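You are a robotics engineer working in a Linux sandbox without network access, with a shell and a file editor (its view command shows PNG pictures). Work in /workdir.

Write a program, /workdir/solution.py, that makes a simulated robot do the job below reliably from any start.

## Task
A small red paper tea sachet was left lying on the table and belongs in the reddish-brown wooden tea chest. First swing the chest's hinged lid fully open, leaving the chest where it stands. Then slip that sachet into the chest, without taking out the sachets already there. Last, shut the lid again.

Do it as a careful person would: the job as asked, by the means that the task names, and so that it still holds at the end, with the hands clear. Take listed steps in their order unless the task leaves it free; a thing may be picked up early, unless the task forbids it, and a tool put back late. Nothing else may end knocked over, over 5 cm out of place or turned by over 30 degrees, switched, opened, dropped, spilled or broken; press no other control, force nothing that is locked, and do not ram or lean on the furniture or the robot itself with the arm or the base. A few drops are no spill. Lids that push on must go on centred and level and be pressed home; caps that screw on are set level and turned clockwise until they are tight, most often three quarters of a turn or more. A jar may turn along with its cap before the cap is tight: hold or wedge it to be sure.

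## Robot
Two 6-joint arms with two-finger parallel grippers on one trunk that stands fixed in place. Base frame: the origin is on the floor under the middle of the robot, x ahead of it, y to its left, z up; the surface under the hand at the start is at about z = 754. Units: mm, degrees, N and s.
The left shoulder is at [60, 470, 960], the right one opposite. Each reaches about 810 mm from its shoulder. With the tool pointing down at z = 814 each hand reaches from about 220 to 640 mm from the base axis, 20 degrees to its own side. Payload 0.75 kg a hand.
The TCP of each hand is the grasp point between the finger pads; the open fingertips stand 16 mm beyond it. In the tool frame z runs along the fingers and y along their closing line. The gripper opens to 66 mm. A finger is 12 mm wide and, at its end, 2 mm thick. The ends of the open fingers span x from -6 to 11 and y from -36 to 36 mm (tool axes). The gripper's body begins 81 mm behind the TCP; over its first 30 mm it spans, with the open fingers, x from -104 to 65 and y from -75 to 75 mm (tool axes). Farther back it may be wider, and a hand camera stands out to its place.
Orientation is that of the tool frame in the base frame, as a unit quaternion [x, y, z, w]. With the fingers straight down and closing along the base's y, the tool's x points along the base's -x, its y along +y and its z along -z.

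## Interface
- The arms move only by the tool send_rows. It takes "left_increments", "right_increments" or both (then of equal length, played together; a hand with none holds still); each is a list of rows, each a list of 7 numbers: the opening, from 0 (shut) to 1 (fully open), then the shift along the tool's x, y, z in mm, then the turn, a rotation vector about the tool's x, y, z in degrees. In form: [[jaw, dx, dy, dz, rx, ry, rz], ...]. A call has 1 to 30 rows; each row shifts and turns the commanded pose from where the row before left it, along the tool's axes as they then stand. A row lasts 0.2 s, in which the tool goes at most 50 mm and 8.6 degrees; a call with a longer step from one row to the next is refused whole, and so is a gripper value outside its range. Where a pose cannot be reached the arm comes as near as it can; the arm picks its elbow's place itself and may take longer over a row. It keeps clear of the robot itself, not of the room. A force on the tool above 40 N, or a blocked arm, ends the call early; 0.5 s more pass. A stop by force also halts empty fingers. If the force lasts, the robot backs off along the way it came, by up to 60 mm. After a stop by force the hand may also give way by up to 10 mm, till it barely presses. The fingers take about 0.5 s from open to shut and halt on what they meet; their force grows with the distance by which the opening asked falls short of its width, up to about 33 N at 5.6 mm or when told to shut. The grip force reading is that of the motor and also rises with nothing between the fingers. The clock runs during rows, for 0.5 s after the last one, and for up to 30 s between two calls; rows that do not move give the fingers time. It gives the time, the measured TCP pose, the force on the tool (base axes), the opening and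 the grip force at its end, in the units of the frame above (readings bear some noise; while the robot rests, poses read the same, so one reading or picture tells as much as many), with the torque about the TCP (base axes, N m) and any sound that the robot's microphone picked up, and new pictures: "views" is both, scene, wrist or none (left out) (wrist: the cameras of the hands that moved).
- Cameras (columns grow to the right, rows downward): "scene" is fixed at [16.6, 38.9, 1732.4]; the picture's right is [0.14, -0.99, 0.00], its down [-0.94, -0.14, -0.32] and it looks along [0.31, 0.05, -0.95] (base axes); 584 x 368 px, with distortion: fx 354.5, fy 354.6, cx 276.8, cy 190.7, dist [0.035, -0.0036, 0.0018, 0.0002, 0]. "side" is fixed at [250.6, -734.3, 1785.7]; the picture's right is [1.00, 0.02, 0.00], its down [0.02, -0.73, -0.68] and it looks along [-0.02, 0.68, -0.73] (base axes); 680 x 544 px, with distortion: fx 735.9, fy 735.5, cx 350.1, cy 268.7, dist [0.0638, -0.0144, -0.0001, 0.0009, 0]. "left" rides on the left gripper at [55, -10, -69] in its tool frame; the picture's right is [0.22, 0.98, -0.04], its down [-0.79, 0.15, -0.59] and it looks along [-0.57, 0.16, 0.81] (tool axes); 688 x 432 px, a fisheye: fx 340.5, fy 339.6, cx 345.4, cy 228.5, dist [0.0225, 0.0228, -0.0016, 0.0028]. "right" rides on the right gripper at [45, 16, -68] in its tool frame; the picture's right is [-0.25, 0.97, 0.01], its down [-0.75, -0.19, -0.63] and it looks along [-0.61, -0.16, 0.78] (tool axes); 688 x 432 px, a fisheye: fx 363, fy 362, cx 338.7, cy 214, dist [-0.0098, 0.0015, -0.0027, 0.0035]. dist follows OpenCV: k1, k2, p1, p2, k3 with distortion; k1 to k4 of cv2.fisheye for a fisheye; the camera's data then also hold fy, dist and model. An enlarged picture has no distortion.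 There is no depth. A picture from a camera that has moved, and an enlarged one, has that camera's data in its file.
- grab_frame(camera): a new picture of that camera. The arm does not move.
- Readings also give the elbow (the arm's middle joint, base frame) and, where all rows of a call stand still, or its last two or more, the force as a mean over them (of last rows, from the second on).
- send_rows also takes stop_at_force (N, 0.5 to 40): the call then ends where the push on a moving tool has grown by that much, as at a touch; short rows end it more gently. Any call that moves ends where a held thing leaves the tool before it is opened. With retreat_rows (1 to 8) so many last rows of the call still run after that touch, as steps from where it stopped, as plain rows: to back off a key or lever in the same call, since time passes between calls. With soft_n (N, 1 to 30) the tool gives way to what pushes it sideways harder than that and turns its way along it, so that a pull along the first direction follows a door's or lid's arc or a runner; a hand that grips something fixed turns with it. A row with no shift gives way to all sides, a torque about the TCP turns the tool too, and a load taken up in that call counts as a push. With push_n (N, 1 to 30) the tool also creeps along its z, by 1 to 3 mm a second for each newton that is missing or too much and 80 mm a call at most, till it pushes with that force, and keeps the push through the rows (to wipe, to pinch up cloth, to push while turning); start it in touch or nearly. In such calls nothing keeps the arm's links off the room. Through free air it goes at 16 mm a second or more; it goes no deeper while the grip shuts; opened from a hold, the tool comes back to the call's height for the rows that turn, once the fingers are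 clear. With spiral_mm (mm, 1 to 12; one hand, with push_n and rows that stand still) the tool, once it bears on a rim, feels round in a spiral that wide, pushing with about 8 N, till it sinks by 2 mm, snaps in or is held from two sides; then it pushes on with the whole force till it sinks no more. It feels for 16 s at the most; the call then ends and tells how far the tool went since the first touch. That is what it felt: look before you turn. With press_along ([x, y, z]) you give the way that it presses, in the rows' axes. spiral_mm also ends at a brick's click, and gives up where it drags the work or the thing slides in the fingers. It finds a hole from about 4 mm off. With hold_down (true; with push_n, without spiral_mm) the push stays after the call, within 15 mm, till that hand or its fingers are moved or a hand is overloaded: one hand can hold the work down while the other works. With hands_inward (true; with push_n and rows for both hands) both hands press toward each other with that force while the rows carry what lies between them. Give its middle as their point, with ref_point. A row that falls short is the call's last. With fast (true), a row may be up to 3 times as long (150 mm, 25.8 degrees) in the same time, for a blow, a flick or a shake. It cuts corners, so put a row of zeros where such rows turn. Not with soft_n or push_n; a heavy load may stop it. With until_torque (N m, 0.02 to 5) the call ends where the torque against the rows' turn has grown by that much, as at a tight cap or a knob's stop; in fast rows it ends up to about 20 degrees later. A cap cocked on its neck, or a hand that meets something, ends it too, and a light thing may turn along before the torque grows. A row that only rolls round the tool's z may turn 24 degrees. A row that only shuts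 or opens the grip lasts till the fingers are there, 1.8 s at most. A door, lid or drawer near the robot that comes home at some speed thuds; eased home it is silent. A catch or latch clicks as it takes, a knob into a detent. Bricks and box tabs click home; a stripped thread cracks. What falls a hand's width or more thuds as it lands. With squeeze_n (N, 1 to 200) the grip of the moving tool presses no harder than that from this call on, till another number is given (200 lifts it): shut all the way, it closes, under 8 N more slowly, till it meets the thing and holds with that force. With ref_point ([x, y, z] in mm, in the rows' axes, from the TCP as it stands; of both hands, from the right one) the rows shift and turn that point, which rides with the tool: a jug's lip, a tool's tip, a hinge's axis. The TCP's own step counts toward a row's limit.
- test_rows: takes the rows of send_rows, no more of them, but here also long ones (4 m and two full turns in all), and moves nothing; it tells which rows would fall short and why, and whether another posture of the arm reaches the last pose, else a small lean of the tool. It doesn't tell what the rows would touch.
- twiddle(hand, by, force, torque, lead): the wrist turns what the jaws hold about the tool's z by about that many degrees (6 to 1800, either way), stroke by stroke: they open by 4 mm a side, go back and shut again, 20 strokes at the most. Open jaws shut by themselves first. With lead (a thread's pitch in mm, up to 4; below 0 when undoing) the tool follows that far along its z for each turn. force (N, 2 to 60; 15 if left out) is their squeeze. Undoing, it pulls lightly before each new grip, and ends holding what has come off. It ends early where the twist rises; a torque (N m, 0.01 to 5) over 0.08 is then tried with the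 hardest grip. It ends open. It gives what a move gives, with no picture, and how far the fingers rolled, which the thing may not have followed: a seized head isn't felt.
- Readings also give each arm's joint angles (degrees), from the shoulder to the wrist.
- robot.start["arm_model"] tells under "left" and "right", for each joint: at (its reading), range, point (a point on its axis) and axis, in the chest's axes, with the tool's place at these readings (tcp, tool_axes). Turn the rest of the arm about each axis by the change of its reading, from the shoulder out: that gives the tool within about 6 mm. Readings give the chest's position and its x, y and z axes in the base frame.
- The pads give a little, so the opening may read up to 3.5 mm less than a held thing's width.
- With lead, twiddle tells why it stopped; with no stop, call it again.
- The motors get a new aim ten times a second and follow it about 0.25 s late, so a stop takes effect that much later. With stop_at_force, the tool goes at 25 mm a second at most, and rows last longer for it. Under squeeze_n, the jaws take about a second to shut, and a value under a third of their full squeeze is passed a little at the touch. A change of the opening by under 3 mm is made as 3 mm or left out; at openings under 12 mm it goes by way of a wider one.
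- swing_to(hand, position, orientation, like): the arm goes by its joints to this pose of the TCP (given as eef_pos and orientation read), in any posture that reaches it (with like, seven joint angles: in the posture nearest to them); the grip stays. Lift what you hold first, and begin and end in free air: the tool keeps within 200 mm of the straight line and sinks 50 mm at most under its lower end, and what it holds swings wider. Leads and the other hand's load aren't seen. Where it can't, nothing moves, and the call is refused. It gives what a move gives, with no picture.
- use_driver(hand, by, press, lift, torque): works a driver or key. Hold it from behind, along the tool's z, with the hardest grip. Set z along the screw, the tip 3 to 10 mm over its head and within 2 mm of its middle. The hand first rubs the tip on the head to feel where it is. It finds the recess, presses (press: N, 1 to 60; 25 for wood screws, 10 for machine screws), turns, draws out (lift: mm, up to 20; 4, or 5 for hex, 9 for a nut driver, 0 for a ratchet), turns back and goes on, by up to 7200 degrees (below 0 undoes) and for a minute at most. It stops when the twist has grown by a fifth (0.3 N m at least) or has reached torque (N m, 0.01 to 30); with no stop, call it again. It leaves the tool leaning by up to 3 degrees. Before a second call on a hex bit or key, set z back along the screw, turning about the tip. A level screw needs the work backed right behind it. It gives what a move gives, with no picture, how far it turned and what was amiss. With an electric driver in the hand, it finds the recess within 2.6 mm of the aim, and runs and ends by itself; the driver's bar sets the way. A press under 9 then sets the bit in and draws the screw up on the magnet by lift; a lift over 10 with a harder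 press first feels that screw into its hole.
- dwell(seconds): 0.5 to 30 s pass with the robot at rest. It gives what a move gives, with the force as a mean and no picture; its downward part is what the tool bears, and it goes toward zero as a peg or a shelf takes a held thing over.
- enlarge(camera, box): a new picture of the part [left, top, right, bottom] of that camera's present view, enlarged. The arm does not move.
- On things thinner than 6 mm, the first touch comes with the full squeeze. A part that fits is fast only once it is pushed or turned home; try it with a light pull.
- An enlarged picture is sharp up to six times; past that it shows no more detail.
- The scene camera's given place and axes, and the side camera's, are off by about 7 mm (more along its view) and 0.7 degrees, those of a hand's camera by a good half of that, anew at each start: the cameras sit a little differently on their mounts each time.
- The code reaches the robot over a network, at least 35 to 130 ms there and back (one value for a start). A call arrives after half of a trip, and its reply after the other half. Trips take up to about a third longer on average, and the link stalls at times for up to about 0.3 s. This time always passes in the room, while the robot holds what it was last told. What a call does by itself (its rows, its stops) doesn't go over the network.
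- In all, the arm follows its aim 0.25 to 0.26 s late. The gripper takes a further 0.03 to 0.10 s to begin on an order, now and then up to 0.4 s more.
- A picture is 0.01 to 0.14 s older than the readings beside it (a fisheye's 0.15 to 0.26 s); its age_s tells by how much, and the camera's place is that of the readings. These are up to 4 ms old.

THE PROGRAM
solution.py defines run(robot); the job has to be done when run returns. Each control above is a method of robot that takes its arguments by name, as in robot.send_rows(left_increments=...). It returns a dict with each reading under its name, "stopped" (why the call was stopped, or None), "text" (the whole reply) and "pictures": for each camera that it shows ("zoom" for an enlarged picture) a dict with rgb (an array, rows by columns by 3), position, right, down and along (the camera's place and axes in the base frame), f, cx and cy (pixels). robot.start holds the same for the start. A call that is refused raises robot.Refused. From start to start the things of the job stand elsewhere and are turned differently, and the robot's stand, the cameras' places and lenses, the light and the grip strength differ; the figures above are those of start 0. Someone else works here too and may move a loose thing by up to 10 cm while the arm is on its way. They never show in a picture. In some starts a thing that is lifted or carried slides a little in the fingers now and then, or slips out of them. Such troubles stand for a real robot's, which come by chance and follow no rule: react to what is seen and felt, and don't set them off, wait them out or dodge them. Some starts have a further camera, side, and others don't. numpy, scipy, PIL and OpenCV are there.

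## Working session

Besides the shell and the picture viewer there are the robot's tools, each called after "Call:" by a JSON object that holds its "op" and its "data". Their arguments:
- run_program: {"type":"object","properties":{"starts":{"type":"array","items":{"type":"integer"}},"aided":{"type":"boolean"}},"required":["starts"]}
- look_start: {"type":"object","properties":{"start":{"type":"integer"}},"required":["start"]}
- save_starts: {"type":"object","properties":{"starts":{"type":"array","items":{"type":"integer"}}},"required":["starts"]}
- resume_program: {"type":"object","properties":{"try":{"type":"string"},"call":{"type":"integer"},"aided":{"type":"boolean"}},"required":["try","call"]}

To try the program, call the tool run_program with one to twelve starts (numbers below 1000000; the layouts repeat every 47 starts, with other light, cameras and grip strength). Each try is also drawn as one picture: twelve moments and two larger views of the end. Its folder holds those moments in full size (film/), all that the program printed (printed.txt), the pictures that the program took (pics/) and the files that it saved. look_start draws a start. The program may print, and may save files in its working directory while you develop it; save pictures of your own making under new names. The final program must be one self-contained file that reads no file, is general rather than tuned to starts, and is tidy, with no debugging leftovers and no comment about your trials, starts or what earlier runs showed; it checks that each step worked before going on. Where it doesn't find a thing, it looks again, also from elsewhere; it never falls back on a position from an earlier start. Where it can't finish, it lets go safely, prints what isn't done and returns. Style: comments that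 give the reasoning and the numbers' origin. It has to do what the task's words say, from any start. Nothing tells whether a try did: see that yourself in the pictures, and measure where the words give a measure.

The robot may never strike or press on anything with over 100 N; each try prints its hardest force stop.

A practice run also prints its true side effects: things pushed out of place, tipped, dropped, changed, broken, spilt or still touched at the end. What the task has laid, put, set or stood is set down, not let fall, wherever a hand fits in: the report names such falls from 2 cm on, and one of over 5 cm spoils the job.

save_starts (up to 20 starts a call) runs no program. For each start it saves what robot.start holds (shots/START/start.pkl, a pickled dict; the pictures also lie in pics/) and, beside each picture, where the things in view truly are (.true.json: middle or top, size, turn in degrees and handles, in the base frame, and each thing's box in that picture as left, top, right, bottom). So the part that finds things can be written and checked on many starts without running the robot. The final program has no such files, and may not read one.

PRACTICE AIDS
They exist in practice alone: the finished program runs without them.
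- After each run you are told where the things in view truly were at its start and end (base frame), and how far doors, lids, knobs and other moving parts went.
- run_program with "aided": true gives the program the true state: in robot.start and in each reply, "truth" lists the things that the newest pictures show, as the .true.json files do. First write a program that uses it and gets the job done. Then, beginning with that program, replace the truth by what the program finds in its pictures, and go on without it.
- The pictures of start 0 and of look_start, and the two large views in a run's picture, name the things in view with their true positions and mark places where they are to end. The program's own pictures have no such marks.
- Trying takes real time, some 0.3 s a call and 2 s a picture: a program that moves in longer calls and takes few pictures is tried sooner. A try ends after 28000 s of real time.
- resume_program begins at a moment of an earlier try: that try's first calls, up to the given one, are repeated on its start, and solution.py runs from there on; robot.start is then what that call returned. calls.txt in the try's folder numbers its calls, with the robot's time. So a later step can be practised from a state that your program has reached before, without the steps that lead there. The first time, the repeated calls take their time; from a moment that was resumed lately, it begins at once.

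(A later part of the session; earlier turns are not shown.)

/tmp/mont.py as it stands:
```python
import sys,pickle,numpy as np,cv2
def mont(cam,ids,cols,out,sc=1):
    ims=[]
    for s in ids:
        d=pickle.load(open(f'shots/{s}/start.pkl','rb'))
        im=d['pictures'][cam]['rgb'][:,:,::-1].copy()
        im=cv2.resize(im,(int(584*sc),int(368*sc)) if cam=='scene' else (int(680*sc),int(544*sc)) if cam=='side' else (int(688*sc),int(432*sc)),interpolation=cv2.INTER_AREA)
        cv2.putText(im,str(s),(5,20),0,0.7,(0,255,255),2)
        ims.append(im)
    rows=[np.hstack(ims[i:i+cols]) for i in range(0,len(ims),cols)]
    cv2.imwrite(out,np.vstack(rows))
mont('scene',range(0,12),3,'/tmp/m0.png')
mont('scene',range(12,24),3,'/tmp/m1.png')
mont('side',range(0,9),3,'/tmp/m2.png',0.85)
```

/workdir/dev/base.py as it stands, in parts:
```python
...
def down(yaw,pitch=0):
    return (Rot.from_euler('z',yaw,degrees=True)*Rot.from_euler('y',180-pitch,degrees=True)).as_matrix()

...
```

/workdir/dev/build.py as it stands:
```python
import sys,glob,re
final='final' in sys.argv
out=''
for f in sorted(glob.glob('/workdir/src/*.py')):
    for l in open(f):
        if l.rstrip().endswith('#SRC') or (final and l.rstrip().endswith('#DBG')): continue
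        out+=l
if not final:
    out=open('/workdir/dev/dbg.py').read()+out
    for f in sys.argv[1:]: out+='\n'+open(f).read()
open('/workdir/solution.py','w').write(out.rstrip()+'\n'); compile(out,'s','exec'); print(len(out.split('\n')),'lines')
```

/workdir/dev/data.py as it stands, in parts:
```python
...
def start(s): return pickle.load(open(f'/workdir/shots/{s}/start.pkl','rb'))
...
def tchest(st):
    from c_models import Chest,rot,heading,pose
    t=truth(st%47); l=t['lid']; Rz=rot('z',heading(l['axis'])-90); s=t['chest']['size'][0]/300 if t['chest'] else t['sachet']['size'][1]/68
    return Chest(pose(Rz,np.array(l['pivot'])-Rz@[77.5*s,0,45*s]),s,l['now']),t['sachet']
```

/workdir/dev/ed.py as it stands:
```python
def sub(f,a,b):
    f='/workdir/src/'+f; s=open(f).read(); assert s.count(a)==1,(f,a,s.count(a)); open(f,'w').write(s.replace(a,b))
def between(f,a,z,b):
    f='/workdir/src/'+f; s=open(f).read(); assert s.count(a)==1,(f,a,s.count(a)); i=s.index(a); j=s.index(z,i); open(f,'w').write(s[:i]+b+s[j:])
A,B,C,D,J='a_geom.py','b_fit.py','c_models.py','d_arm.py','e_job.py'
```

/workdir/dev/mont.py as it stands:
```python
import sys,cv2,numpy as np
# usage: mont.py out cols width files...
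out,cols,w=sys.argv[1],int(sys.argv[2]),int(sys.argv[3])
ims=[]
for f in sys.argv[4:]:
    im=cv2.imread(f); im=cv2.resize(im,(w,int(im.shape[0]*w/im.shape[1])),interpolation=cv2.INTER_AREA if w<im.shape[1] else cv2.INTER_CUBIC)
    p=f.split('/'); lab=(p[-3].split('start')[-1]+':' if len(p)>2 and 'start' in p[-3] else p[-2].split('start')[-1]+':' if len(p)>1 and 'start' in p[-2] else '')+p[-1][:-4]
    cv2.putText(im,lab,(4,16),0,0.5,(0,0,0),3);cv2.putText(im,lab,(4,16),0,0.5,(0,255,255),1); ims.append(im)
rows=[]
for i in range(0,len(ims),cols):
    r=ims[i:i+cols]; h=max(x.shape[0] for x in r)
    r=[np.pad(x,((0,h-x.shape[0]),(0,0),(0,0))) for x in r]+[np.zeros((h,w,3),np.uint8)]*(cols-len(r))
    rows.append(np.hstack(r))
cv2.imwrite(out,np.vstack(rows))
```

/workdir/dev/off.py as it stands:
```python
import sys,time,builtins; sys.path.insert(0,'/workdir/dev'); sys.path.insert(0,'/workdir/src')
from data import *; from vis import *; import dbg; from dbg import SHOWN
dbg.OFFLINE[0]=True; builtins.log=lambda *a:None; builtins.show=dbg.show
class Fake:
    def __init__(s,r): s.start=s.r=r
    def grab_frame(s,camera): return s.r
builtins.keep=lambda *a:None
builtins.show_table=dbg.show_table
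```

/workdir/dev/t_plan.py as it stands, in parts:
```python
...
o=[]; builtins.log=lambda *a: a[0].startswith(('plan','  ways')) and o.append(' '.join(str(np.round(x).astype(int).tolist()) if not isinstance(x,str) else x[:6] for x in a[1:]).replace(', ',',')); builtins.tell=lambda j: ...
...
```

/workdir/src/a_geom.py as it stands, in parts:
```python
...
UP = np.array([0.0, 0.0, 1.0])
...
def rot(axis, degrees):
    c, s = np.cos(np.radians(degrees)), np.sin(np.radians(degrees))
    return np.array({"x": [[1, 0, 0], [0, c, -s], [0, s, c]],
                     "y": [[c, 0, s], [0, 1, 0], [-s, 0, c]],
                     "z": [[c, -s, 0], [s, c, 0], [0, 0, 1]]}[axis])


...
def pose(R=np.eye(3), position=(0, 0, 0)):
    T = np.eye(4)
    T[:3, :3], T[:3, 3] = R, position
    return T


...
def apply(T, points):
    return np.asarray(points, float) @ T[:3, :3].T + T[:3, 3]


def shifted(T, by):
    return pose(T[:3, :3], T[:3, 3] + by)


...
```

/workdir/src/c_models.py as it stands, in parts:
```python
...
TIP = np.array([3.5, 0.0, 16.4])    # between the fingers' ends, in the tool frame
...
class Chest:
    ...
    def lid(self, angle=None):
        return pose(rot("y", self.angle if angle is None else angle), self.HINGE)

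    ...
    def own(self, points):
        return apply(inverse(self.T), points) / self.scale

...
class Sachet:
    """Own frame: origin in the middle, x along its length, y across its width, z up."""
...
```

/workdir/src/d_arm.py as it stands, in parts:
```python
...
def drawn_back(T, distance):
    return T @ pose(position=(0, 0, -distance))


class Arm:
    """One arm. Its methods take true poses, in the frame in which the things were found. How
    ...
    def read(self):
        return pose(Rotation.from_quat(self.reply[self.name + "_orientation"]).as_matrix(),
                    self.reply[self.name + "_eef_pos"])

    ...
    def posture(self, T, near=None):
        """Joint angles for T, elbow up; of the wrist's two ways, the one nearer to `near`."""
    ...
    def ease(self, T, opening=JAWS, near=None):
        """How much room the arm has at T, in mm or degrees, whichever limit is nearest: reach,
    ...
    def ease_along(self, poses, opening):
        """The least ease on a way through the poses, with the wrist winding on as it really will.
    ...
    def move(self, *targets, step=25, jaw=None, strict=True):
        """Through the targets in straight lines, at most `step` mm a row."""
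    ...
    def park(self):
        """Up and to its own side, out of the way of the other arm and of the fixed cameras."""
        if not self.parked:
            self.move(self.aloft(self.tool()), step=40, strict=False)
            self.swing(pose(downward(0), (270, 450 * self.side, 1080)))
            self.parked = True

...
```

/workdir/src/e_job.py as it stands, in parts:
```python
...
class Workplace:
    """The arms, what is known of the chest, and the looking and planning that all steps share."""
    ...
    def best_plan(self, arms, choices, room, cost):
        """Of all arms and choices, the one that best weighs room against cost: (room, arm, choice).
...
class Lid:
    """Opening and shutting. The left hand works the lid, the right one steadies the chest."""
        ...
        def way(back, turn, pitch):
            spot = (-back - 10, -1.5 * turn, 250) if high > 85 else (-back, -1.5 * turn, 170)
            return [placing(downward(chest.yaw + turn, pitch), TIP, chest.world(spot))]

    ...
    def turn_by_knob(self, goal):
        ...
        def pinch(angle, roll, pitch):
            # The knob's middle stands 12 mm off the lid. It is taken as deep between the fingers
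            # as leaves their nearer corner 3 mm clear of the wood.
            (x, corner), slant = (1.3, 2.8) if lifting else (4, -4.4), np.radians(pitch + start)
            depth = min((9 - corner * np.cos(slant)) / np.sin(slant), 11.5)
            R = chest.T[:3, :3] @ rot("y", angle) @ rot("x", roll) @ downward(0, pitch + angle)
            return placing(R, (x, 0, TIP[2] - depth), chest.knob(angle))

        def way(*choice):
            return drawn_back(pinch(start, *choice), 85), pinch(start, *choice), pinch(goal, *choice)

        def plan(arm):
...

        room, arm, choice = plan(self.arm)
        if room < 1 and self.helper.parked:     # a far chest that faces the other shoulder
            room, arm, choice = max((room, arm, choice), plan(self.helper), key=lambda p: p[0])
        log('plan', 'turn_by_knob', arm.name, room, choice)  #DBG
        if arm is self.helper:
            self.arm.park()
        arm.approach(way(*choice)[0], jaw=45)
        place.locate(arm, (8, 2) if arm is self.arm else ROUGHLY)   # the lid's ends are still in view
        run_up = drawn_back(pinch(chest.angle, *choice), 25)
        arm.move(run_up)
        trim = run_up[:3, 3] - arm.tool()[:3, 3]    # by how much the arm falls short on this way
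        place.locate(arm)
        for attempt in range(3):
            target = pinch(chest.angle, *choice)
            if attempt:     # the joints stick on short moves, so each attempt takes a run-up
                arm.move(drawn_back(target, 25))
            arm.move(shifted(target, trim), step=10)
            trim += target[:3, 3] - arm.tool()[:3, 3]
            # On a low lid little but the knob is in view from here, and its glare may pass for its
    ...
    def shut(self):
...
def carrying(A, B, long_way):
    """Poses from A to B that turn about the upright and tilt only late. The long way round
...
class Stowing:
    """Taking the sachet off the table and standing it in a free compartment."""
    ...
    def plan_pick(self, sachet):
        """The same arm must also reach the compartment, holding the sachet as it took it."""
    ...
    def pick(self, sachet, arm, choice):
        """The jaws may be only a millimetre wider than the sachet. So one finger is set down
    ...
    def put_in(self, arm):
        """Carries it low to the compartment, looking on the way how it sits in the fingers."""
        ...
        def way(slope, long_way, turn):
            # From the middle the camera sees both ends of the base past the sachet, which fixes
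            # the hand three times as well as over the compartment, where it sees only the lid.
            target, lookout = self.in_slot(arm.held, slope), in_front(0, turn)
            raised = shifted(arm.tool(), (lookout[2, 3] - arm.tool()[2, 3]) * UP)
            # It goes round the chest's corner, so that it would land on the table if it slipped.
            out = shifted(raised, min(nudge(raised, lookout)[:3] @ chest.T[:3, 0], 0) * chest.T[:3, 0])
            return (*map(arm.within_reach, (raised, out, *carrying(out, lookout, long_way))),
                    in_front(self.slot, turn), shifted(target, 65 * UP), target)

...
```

```bash
cd /workdir/dev && python3 - <<'E'
from ed import *
sub(J,'''(*map(arm.within_reach, (raised, out, *carrying(out, lookout, long_way))),''','''(raised, *map(arm.within_reach, (out, *carrying(out, lookout, long_way))),''')
E
cat > t_s7.py <<'E'
# random sachet places/turns per layout: room of the put_in plan
from t_plan import *
rng=np.random.default_rng(int(sys.argv[1])); import t_plan
res=[]
class Stop(Exception): pass
for st in range(int(sys.argv[1]),47,int(sys.argv[2])):
    p=Workplace(Fake(start(st))); p.chest,ts=tchest(st); p.chest.T[2,3]=750; p.chest.angle=92
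    S=Stowing(p); S.slot=-109; out=[]
    def bw(arm,choices,way,cost,opening):
        plan=p.best_plan([arm],choices,lambda arm,*c:arm.ease_along(way(*c),opening),cost)
        w=way(*plan[2]); e=[arm.ease(T) for T in w]
        out.append(f'{arm.name[0]}{plan[0]:.0f}'+(f'{plan[2]}@{np.argmin(e)}:{min(e):.0f}'.replace(' ','') if plan[0]<0 else '')+(f'L{np.round(p.chest.own(apply(w[-4],TIP))[:2]).astype(int).tolist()}' if p.chest.own(apply(w[-4],TIP))[0]<-135 else ''))
        raise Stop
    p.best_way=bw
    for k in range(6):
        t_plan.bad=[]
        for a in p.arms: a.T=a.read(); a.park(); a.held=None
        d=rng.uniform(-70,70,2)*(k>0)
        sa=Sachet(pose(rot('z',ts['yaw']+90+rng.uniform(-90,90)*(k>0)),list(np.add(ts['centre'][:2],d))+[752.5]),p.chest.scale)
        room,arm,ch=S.plan_pick(sa)
        if room<6: continue
        S.pick(sa,arm,ch)
        with suppress(Stop): S.put_in(arm)
    print(st,*out,flush=True)
E
nproc; for i in 0 1 2 3; do (timeout 560 python3 t_s7.py $i 4 > /tmp/s7_$i.txt 2>&1 &) ; done; sleep 5; while pgrep -f t_s7.py >/dev/null; do sleep 3; done; cat /tmp/s7_*.txt | sort -n
```

```text
2
0 r19
1 l27 l0 l11 l27 l2
2 r15 r-180(58,False,0)@2:-8 r10
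3 l11 l8 l6
4 l18 l22 l22 l26
5 r25 r-180(58,False,0)@14:25 r25 r25
6 r10L[-150, -54] r10L[-150, -54] r10L[-150, -54] r10L[-150, -54] l11 r10L[-150, -54]
7
8 l21 l21 l21 l21 l21 l21
9 r10L[-143, -16] r10L[-143, -16] r-180(58,False,0)@3:-7L[-143, -16] r10L[-143, -16] r4L[-143, -16]
10 r13 r13 r13 r13 r13 r13
11 l25 l16
12 r10L[-149, -60] r10L[-149, -60] r10L[-149, -60] r10L[-149, -60] r10L[-149, -60] r10L[-149, -60]
13 r21 r21 r21 r21
14 r14 r15 r12 r10
15 r10 r20
16 r8 r8 r8 r-180(58,False,0)@14:2 r-180(58,False,0)@14:2 r-180(58,False,0)@14:2
17 l32 l26 l21
18 l4 l5 l-180(58,False,0)@3:-14 l4 r15 l5
19 r-180(58,False,0)@3:10L[-145, -24] r14 r3L[-145, -24] r10L[-145, -24]
20 l18 l18 l18 l18
21 r7 r15 r7 r5 r-180(58,False,0)@14:10 r15
22 r10L[-161, -43] r9L[-161, -43] r10L[-161, -43] r10L[-161, -43] r10L[-161, -43] r10L[-161, -43]
23 l14 r9L[-154, -53]
24 l16 l16 l15 l16 l9 l4
25 l12 l5 l5
26 l6 l8 l23 l-0(58,False,0)@0:-0 l5
27 r16 r16 r16 r16 r16 r-180(58,False,0)@14:14
28 l33 l22 l22 l33
29 l27 l30 l25 l18
30 r22 l8 r16 r10
31 r10 r7 r19
32 l28 l28 l28
33 l19
34 l18 l-1(58,True,0)@0:-1 l34 l18 l18 l18
35 l11
36 l22 l22
37 r21 r21 r21 r21 r21 r21
38 r19 r10 r19 r19 r19 r19
39 l8 l8
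40 r4L[-143, -37] l-180(58,False,0)@2:-7 l8 r10L[-143, -37] r10L[-143, -37] r14
41 l28 l20 l28 l28 l28
42 r18 l2 r18
43 r-180(58,False,0)@4:10L[-135, -9] r14 r10L[-135, -9] r-180(58,False,0)@13:9L[-135, -9] r1L[-135, -9]
44 l3 l29 l10 l-1(58,False,0)@0:-1 l11 l11
45 l13 l12 l13 l13
46 r21 r21 r21 r21
```

```bash
cd /workdir/dev && sed -i 's/^res=\[\]/Arm.joints=property(lambda s:s.posture(s.T))/' t_s7.py && for i in 0 1 2 3; do (timeout 560 python3 t_s7.py $i 4 > /tmp/s7_$i.txt 2>&1 &) ; done; sleep 5; while pgrep -f t_s7.py >/dev/null; do sleep 3; done; cat /tmp/s7_*.txt | sort -n | sed 's/L\[[^]]*\]//g' | grep "@"
```

```text
26 l6 l8 l23 l-0(58,False,0)@0:-0 l5
34 l18 l-1(58,True,0)@0:-1 l34 l18 l18 l18
44 l3 l29 l10 l-1(58,False,0)@0:-1 l11 l11
```

```bash
cd /workdir && grep -B14 -A3 SETBACK runs/026_start9/log.txt | cut -c1-190; echo; grep -n "TRUTH\|plan\|knob\|gripped\|survey\| held\| to " runs/026_start19/log.txt | cut -c1-110
```

```text
  move l 166.8 [605.9 126.4 994.5] err [-0.4 -0.5 -2.9] [ 0.   0.4 -0.1] F [-13.7, 9.9, 3.4] op 45.1 q [  41.   32.   87. -117.   26.  129.]
   [fit24]
  sight chest [-20.2  -4.5  -0.7] [-4.9  0.1 -0.8] angle 92.0 share 0.72
  move l 169.7 [661.5 109.8 979.3] err [-0.1  0.8 -3. ] [0.1 0.4 0. ] F [-17.5, 7.8, 6.1] op 45.1 q [  35.   45.   66. -116.   14.  124.]
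   [fit25]
  sight chest [-0.8 -1.   2. ] [-2.7  4.3 -4.7] angle 92.0 share 0.59
  move l 172.4 [684.8 102.1 975.9] err [-0.6 -0.7 -1.4] [0.1 0.3 0.3] F [-18.7, 6.0, 7.7] op 45.1 q [  33.   50.   59. -136.   12.  136.]
   [fit26]
  sight chest [-11.8  10.7  -5.7] [-2.  -0.6 -0.9] angle 92.0 share 0.36
  move r 176.7 [ 533.  -172.   979.4] err [-1.8  0.1 -5.3] [-0.2  0.6 -0.3] F [14.6, 5.7, -4.2] op 0.0 q [ 18.  20.  96.  68.  41. -96.]
  move r 177.6 [ 531.2 -171.9 1040. ] err [ 0.7 -1.7 -2.3] [ 0.4  0.3 -0.1] F [-0.6, 0.2, -7.9] op 0.0 q [ 18.  16.  90.  57.  46. -82.]
  swing r 179.5 [ 277.2 -467.  1078.7] [ 4.   1.3 -4. ] [  0. -25. 112.   1.  95.  -4.] None
 let go
   TRUTH chest moved [1. 0. 0. 0.] lid 92.0 sachet [582.0, -58.0, 775.0] 104.0 37 62.0
SETBACK the hand camera does not show the chest where it was
  move l 180.9 [ 619.4  120.8 1007.5] err [ 1.7  0.2 -5.4] [-0.   0.2  0.3] F [19.7, -11.6, -4.7] op 45.1 q [  35.   36.   82. -146.   19.  148.]
  move l 181.7 [ 621.1  120.9 1040. ] err [-0.4 -1.5 -3.6] [0.2 0.5 0.1] F [-1.2, -0.1, -7.7] op 45.1 q [  35.   33.   79. -136.   14.  137.]
  swing l 185.1 [ 271.6  434.5 1077.9] [ 3.5 -0.8 -4. ] [ 11. -27. 113.  -1.  94.  14.] None

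6:   TRUTH chest moved [0. 0. 0. 0.] lid -0.0 sachet [438.0, -73.0, 753.0] 89.0 0 63.0
12: survey 0.0 [ -0.3   0.2   0.2  -4.4   1.4   1.8  -3.9 -12.9  -1. ] [ 1.8 -0.3 -0.8] [-2.  -2.2 -0.8]
13:   TRUTH chest moved [0. 0. 0. 0.] lid -0.0 sachet [438.0, -73.0, 753.0] 89.0 0 63.0
14:plan turn_by_knob left 15.11 (0, 40)
22: knob miss [ 1.  1. -1.]
23:   TRUTH chest moved [0. 0. 0. 0.] lid -0.0 sachet [438.0, -73.0, 753.0] 89.0 0 63.0
25: gripped 13.31
32: survey 45.29 [ -0.1  -0.3  -0.6  -6.3   3.2   2.1  -4.6 -16.  -10.2] [-5.9  4.  -4.6] [-1.  -1.8  0.7]
33:   TRUTH chest moved [ 1.  -1.   0.   1.7] lid 45.0 sachet [438.0, -73.0, 753.0] 89.0 0 63.0
34:plan hold_chest right 13.04 (-45, 12, 70, 55)
40:plan hold_chest right 13.34 (-45, 12, 70, 55)
47: held [ 2.4  5.4 13.5] [5.0, 2.8, 13.1]
48:   TRUTH chest moved [ 1.  -1.   0.   1.7] lid 45.0 sachet [438.0, -73.0, 753.0] 89.0 0 63.0
49:plan push_open left 12.17 (-10, -15, 70)
53: to 78
57: survey 76.78 [  0.1  -0.3  -0.8  -6.4   3.6   2.1  -3.6 -14.4 -11.1] [-0.1  3.9 -2.1] [-0.7  0.7  0.7]
58:   TRUTH chest moved [ 1.  -1.   0.   1.7] lid 76.6 sachet [438.0, -73.0, 753.0] 89.0 0 63.0
62: to 95.22
66: survey 92.0 [  0.4   0.   -0.7  -6.3   3.5   2.4   0.  -12.2  -6.9] [5.2 3.1 0.5] [-0.3  1.9  0.5]
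67:   TRUTH chest moved [ 1.  -1.   0.   1.7] lid 91.8 sachet [438.0, -73.0, 753.0] 89.0 0 63.0
72:   TRUTH chest moved [ 1.  -2.   0.   1.7] lid 91.9 sachet [438.0, -73.0, 753.0] 89.0 0 63.0
76:   TRUTH chest moved [ 1.  -2.   0.   1.7] lid 91.9 sachet [438.0, -73.0, 753.0] 89.0 0 63.0
78:   TRUTH chest moved [ 1.  -2.   0.   1.7] lid 91.9 sachet [438.0, -73.0, 753.0] 89.0 0 63.0
82:plan pick right 11.71 (180, 0, 1) 144.5
99:   TRUTH chest moved [ 1.  -2.   0.   1.7] lid 91.9 sachet [434.0, -60.0, 769.0] 88.0 0 63.0
100:plan put_in right 7.71 (58, False, 0.5, 0)
104:   TRUTH chest moved [ 1.  -2.   0.   1.7] lid 91.9 sachet [435.0, -11.0, 882.0] -78.0 26 63.0
110:   TRUTH chest moved [ 1.  -2.   0.   1.7] lid 91.9
117:   TRUTH chest moved [ 1.  -2.   0.   1.7] lid 91.9
125:   TRUTH chest moved [ 1.  -2.   0.   1.7] lid 91.9 sachet [553.0, -43.0, 781.0] -78.0 40 63.0
129:   TRUTH chest moved [ 1.  -2.   0.   1.7] lid 91.9 sachet [553.0, -43.0, 781.0] -78.0 40 63.0
134: survey 92.0 [  0.4   0.2  -0.4  -6.4   3.3   2.7   0.7 -13.   -4.4] [ 2.3 -2.  -2.4] [-0.6  0.6 -0.5]
135:   TRUTH chest moved [ 1.  -2.   0.   1.7] lid 91.9 sachet [553.0, -43.0, 781.0] -78.0 40 63.0
136:plan hold_chest right 16.35 (-45, 12, 60, 55)
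141:plan hold_chest right 16.63 (-45, 12, 60, 55)
147: held [ 2.7  3.2 12.1] [0.3, 0.5, 14.1]
148:   TRUTH chest moved [ 2.  -1.   0.   1.7] lid 91.9 sachet [554.0, -43.0, 781.0] -77.0 40 63.0
149:plan turn_by_knob left 22.01 (15, 75)
159: knob miss [-4.4 -2.1  2.9]
160:   TRUTH chest moved [14.  -8.   0.  -1.8] lid 92.0 sachet [555.0, -44.0, 780.0] -81.0 37 63.0
163: knob miss [ 0.5  0.2 -0.5]
164:   TRUTH chest moved [14.  -8.   0.  -1.8] lid 92.0 sachet [555.0, -44.0, 780.0] -81.0 37 63.0
166: gripped 11.5
173: survey 43.76 [ -0.2   0.5  -0.3  -6.7   2.1   2.7  -7.2 -12.4  -0.7] [-16.5 -17.   -3.5] [-3.1  0.8 -5.3]
174:   TRUTH chest moved [ 21.  -13.    0.   -4.1] lid 43.8 sachet [555.0, -46.0, 779.0] -83.0 35 63.0
179:   TRUTH chest moved [ 21.  -14.    0.   -4.1] lid 43.8 sachet [554.0, -46.0, 779.0] -83.0 35 63.0
180:plan push_shut left 15.96 (30, -15, 45)
186: survey 0.0 [ -0.2   0.5  -0.3  -6.7   2.1   2.8  -7.5 -13.   -0.7] [-13.9 -12.9  -3.5] [-2.7  0.2 -5. ]
187:   TRUTH chest moved [ 21.  -14.    0.   -4.1] lid -0.0 sachet [554.0, -46.0, 779.0] -83.0 35 63.0
191:   TRUTH chest moved [ 21.  -14.    0.   -4.1] lid -0.0 sachet [554.0, -46.0, 779.0] -83.0 35 63.0
```

```bash
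cd /workdir && sed -n 130,174p runs/026_start19/log.txt | cut -c1-190; ls runs/026_start19 | tr '\n' ' '
```

```text
  swing l 132.0 [ 396.    56.2 1041.1] [-1.6  3.  -8.7] [54. 25. 61. -9. 80. 49.] None
  move l 132.8 [ 405.2   62.9 1027.4] err [ 0.3 -0.1 -1.3] [-0.4 -0.1 -0.2] F [15.7, -20.5, 6.4] op 66.0 q [ 54.  25.  63. -10.  77.  50.]
   [fit18]
  sight chest [ 3.3 -2.8 -2.6] [-0.8  0.6 -0.7] angle 92.37 share 0.78
 survey 92.0 [  0.4   0.2  -0.4  -6.4   3.3   2.7   0.7 -13.   -4.4] [ 2.3 -2.  -2.4] [-0.6  0.6 -0.5]
   TRUTH chest moved [ 1.  -2.   0.   1.7] lid 91.9 sachet [553.0, -43.0, 781.0] -78.0 40 63.0
plan hold_chest right 16.35 (-45, 12, 60, 55)
  swing r 137.7 [ 525.1 -185.  1043.3] [-3.3 -2.8 -8.2] [ 17.  16.  89.  58.  53. -83.] None
  move r 139.8 [ 536.7 -128.5  892.7] err [-0.2 -1.3 -1.2] [-0.2  0.2  0. ] F [-12.8, -6.9, 4.0] op 46.5 q [  23.   34.   89.   75.   40. -104.]
   [fit19]
  sight chest [ 5.2 -3.3  0. ] [ 0.6 -0.3 -0.2] angle 92.0 share 0.72
plan hold_chest right 16.63 (-45, 12, 60, 55)
  move r 143.3 [551.8 -81.8 833.3] err [ 0.  -0.9 -2.2] [ 0.1  0.2 -0.1] F [-12.7, -8.8, 5.2] op 46.5 q [  28.   46.   80.   79.   36. -105.]
   [fit20]
  sight chest [ 1.4  0.2 -2.1] [ 0.2 -0.2 -0.8] angle 92.0 share 0.66
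  grip 146.3 0 {'squeeze_n': 20} 0.0 16.2
  move r 147.9 [550.6 -85.6 795.6] err [ 2.7  3.2 12.1] [ 0.4 -0.8 -0.5] F [0.3, 0.5, 14.1] op 0.0 q [  28.   49.   80.   84.   36. -111.]
 held [ 2.7  3.2 12.1] [0.3, 0.5, 14.1]
   TRUTH chest moved [ 2.  -1.   0.   1.7] lid 91.9 sachet [554.0, -43.0, 781.0] -77.0 40 63.0
plan turn_by_knob left 22.01 (15, 75)
  move l 150.8 [580.4  98.6 997.6] err [-0.4  2.3 -5.7] [-0.2  0.6  0.3] F [1.0, -0.1, 5.0] op 45.0 q [ 46.  31.  87. -92.  38. 111.]
   [fit21]
  sight chest [-16.1  12.7   2.9] [ 4.4  0.5 -0.2] angle 92.0 share 0.74
  move l 153.8 [638.3  95.5 982.1] err [-2.3 -0.6 -1.7] [0.2 0.2 0.2] F [-19.5, 15.8, 1.9] op 45.3 q [ 43.  46.  61. -81.  39.  96.]
   [fit22]
  sight chest [ 6.3 -5.3 -2.5] [ 0.2 -0.1  0.8] angle 92.0 share 0.68
  move l 156.5 [664.7  94.8 977.4] err [-0.8 -0.2 -5.6] [-0.1  0.2  0.2] F [-19.3, 15.2, 1.4] op 45.0 q [ 41.  50.  55. -78.  38.  93.]
   [fit23]
  sight chest [-5.6  1.5  0.3] [-2.2 -1.3  0.5] angle 92.0 share 0.54
 knob miss [-4.4 -2.1  2.9]
   TRUTH chest moved [14.  -8.   0.  -1.8] lid 92.0 sachet [555.0, -44.0, 780.0] -81.0 37 63.0
  move l 159.0 [638.3  95.5 982.1] err [ 0.3 -1.3 -2.4] [-0.   0.2  0.3] F [19.5, -16.8, -4.0] op 45.0 q [ 42.  45.  63. -80.  36.  96.]
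  move l 160.2 [663.2  94.5 981.2] err [-0.2 -0.5 -5.3] [0.1 0.4 0.2] F [-18.9, 15.6, 2.0] op 45.0 q [ 40.  50.  54. -75.  35.  90.]
 knob miss [ 0.5  0.2 -0.5]
   TRUTH chest moved [14.  -8.   0.  -1.8] lid 92.0 sachet [555.0, -44.0, 780.0] -81.0 37 63.0
  grip 161.8 0 {'squeeze_n': 25} 12.0 21.3
 gripped 11.5
  move l 164.3 [531.6  65.  936.5] err [ 6.4 12.2  1.7] [-1.3 -0.1 -0.4] F [2.3, 2.9, 7.7] op 12.0 q [ 54.  42.  77. -83.  55. 101.]
  grip 165.7 45 {} 45.0 0.1
  move l 166.7 [501.2  65.  940.4] err [-0.1  0.1 -3.3] [ 0.2  0.2 -0. ] F [11.2, -16.2, -6.5] op 45.0 q [ 58.  39.  82. -82.  57. 103.]
  move l 169.6 [ 405.2   62.9 1027.4] err [ 0.8 -0.9 -2.6] [-0.3  0.2  0.1] F [-15.0, 19.5, -8.0] op 66.0 q [54. 29. 56. -9. 82. 48.]
   [fit24]
  sight chest [ -8.6 -21.9  -3.8] [-4.3  1.7 -5.5] angle 43.76 share 0.85
 survey 43.76 [ -0.2   0.5  -0.3  -6.7   2.1   2.7  -7.2 -12.4  -0.7] [-16.5 -17.   -3.5] [-3.1  0.8 -5.3]
   TRUTH chest moved [ 21.  -13.    0.   -4.1] lid 43.8 sachet [555.0, -46.0, 779.0] -83.0 35 63.0
calls.txt film film.png fit01_chest.jpg fit02_chest.jpg fit03_chest.jpg fit04_chest.jpg fit05_chest.jpg fit06_chest.jpg fit07_chest.jpg fit08_chest.jpg fit09_table.jpg fit10_sachet.jpg fit11_sachet.jpg fit12_held.jpg fit13_held.jpg fit14_chest.jpg fit15_held.jpg fit16_chest.jpg fit17_held.jpg fit18_chest.jpg fit19_chest.jpg fit20_chest.jpg fit21_chest.jpg fit22_chest.jpg fit23_chest.jpg fit24_chest.jpg fit25_chest.jpg log.txt pics printed.txt sight01.pkl sight02.pkl sight03.pkl sight04.pkl sight05.pkl sight06.pkl sight07.pkl sight08.pkl sight09.pkl sight10.pkl sight11.pkl sight12.pkl sight13.pkl sight14.pkl sight15.pkl sight16.pkl sight17.pkl sight18.pkl solution.py 
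```

```bash
cd /workdir && python3 dev/mont.py /tmp/m.png 3 640 runs/026_start19/fit2[123]_chest.jpg runs/026_start9/fit2[456]_chest.jpg
```

```text
(no output)
```

View /tmp/m.png

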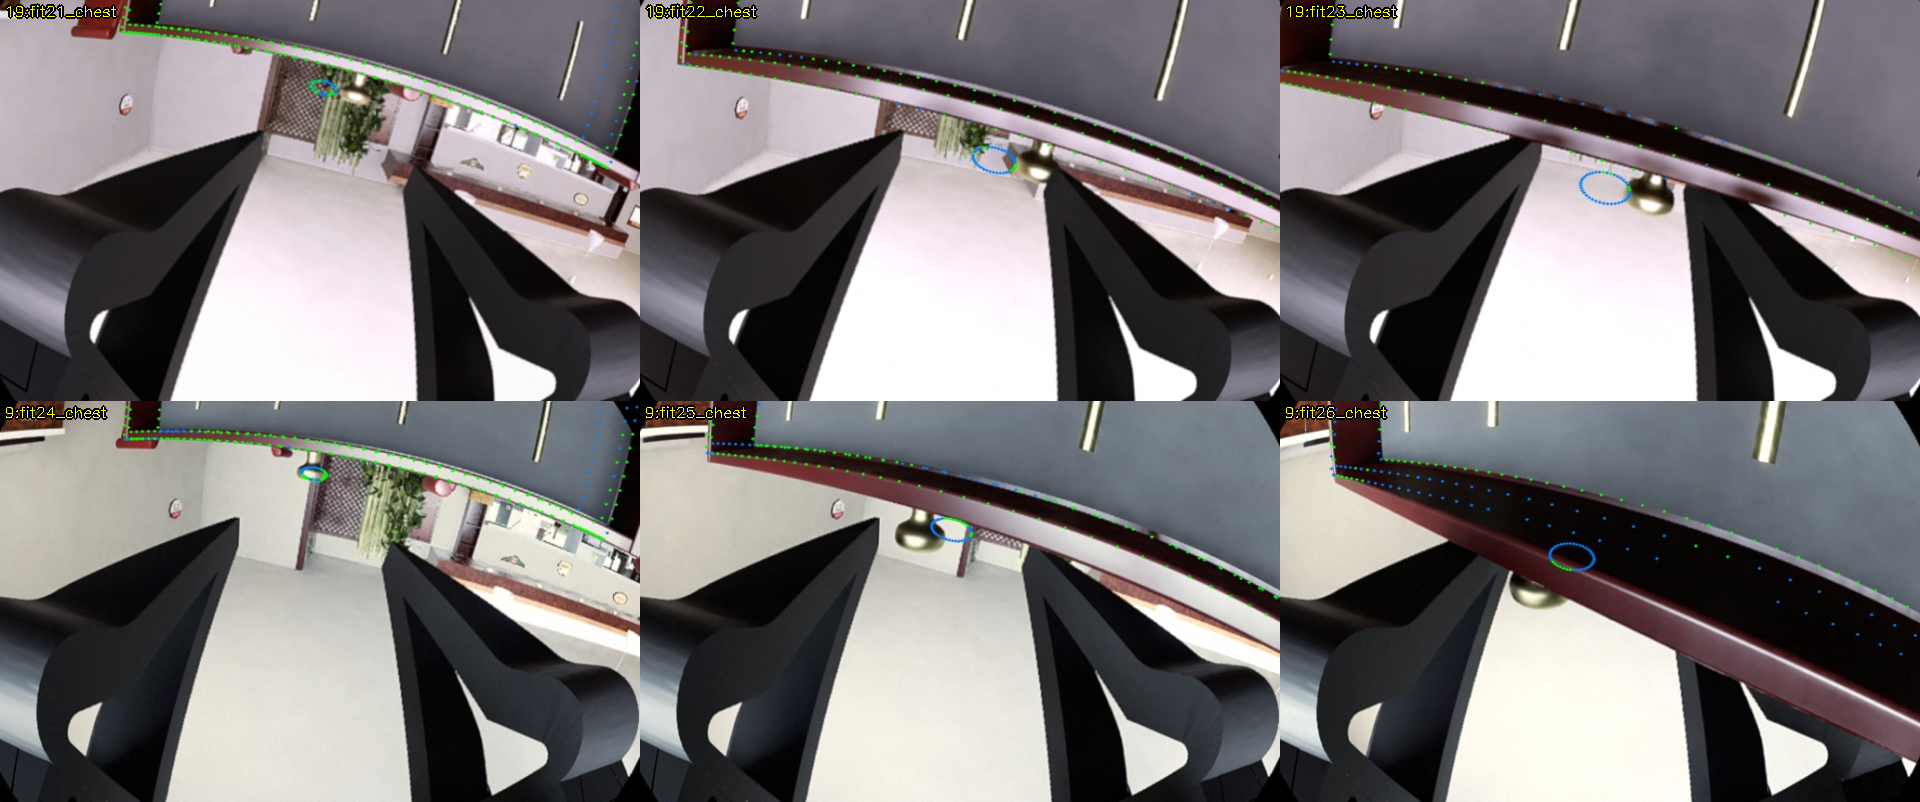

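```bash
cd /workdir/dev && python3 - <<'E'
from ed import *
sub(J,'''            return drawn_back(pinch(start, *choice), 85), pinch(start, *choice), pinch(goal, *choice)
''','''            # The first look needs both ends of the lid. An upright one shows them only from lower down.
            T = pinch(start, *choice)
            lookout = drawn_back(T, 85) if lifting else shifted(drawn_back(T, 115), -55 * UP)
            return lookout, T, pinch(goal, *choice)
''')
sub(J,'''ROUGHLY)   # the lid's ends are still in view
''','''ROUGHLY)
''')
sub(J,'''        arm.move(run_up)
''','''        arm.move(drawn_back(run_up, 40), run_up)
''')
E
cat > t_s8.py <<'E'
from t_plan import *
import t_plan
Arm.joints=property(lambda s:s.posture(s.T))
for st in range(int(sys.argv[1]),47,2):
    p=Workplace(Fake(start(st))); p.chest,ts=tchest(st); p.chest.T[2,3]=750; o.clear(); t_plan.bad=bad=[]
    L=Lid(p); t_plan.nxt=[92,45,0]; p.chest.angle=92
    for a in p.arms: a.T=a.read(); a.park()
    L.shut()
    w={}
    for b in bad: w[b[:2]]=min(w.get(b[:2],(0,)),b[2:])
    print(st,*[x[7:] for x in o if x.startswith('turn')],w or '',end='; ')
E
python3 t_s8.py 0 > /tmp/a.txt & python3 t_s8.py 1; wait; cat /tmp/a.txt
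```

```text
1 left 17 [0,75] ; 3 left 28 [0,75] ; 5 left 30 [0,75] ; 7 left 29 [0,75] ; 9 left 15 [30,75] ; 11 left 15 [0,75] ; 13 left 12 [15,75] ; 15 left 27 [0,75] ; 17 left 25 [0,65] {('r', 'park'): (-3,)}; 19 left 20 [15,75] ; 21 left 12 [30,85] ; 23 left 30 [0,75] ; 25 left 12 [-15,65] ; 27 left 23 [0,75] ; 29 left 17 [0,75] ; 31 left 23 [0,75] ; 33 left 28 [0,75] ; 35 left 25 [0,75] ; 37 left 20 [0,75] ; 39 left 22 [0,75] ; 41 left 17 [0,75] ; 43 left 18 [30,75] ; 45 left 30 [0,75] ; 0 left 27 [0,75] ; 2 left 24 [0,75] ; 4 left 24 [0,75] ; 6 left 31 [0,75] ; 8 left 12 [0,65] ; 10 left 20 [0,75] ; 12 left 6 [15,85] ; 14 left 28 [0,75] ; 16 left 22 [0,75] ; 18 left 29 [0,75] ; 20 left 26 [0,75] ; 22 left 24 [0,75] ; 24 left 28 [0,75] ; 26 left 12 [0,65] ; 28 left 25 [0,65] ; 30 left 21 [0,75] ; 32 left 14 [0,75] ; 34 left 23 [0,65] ; 36 left 24 [0,65] ; 38 left 33 [0,75] ; 40 left 30 [0,75] ; 42 left 15 [0,75] ; 44 left 19 [0,75] ; 46 left 14 [0,75] ; 
```

```bash
cd /workdir && python3 dev/build.py
```

```text
1532 lines
```

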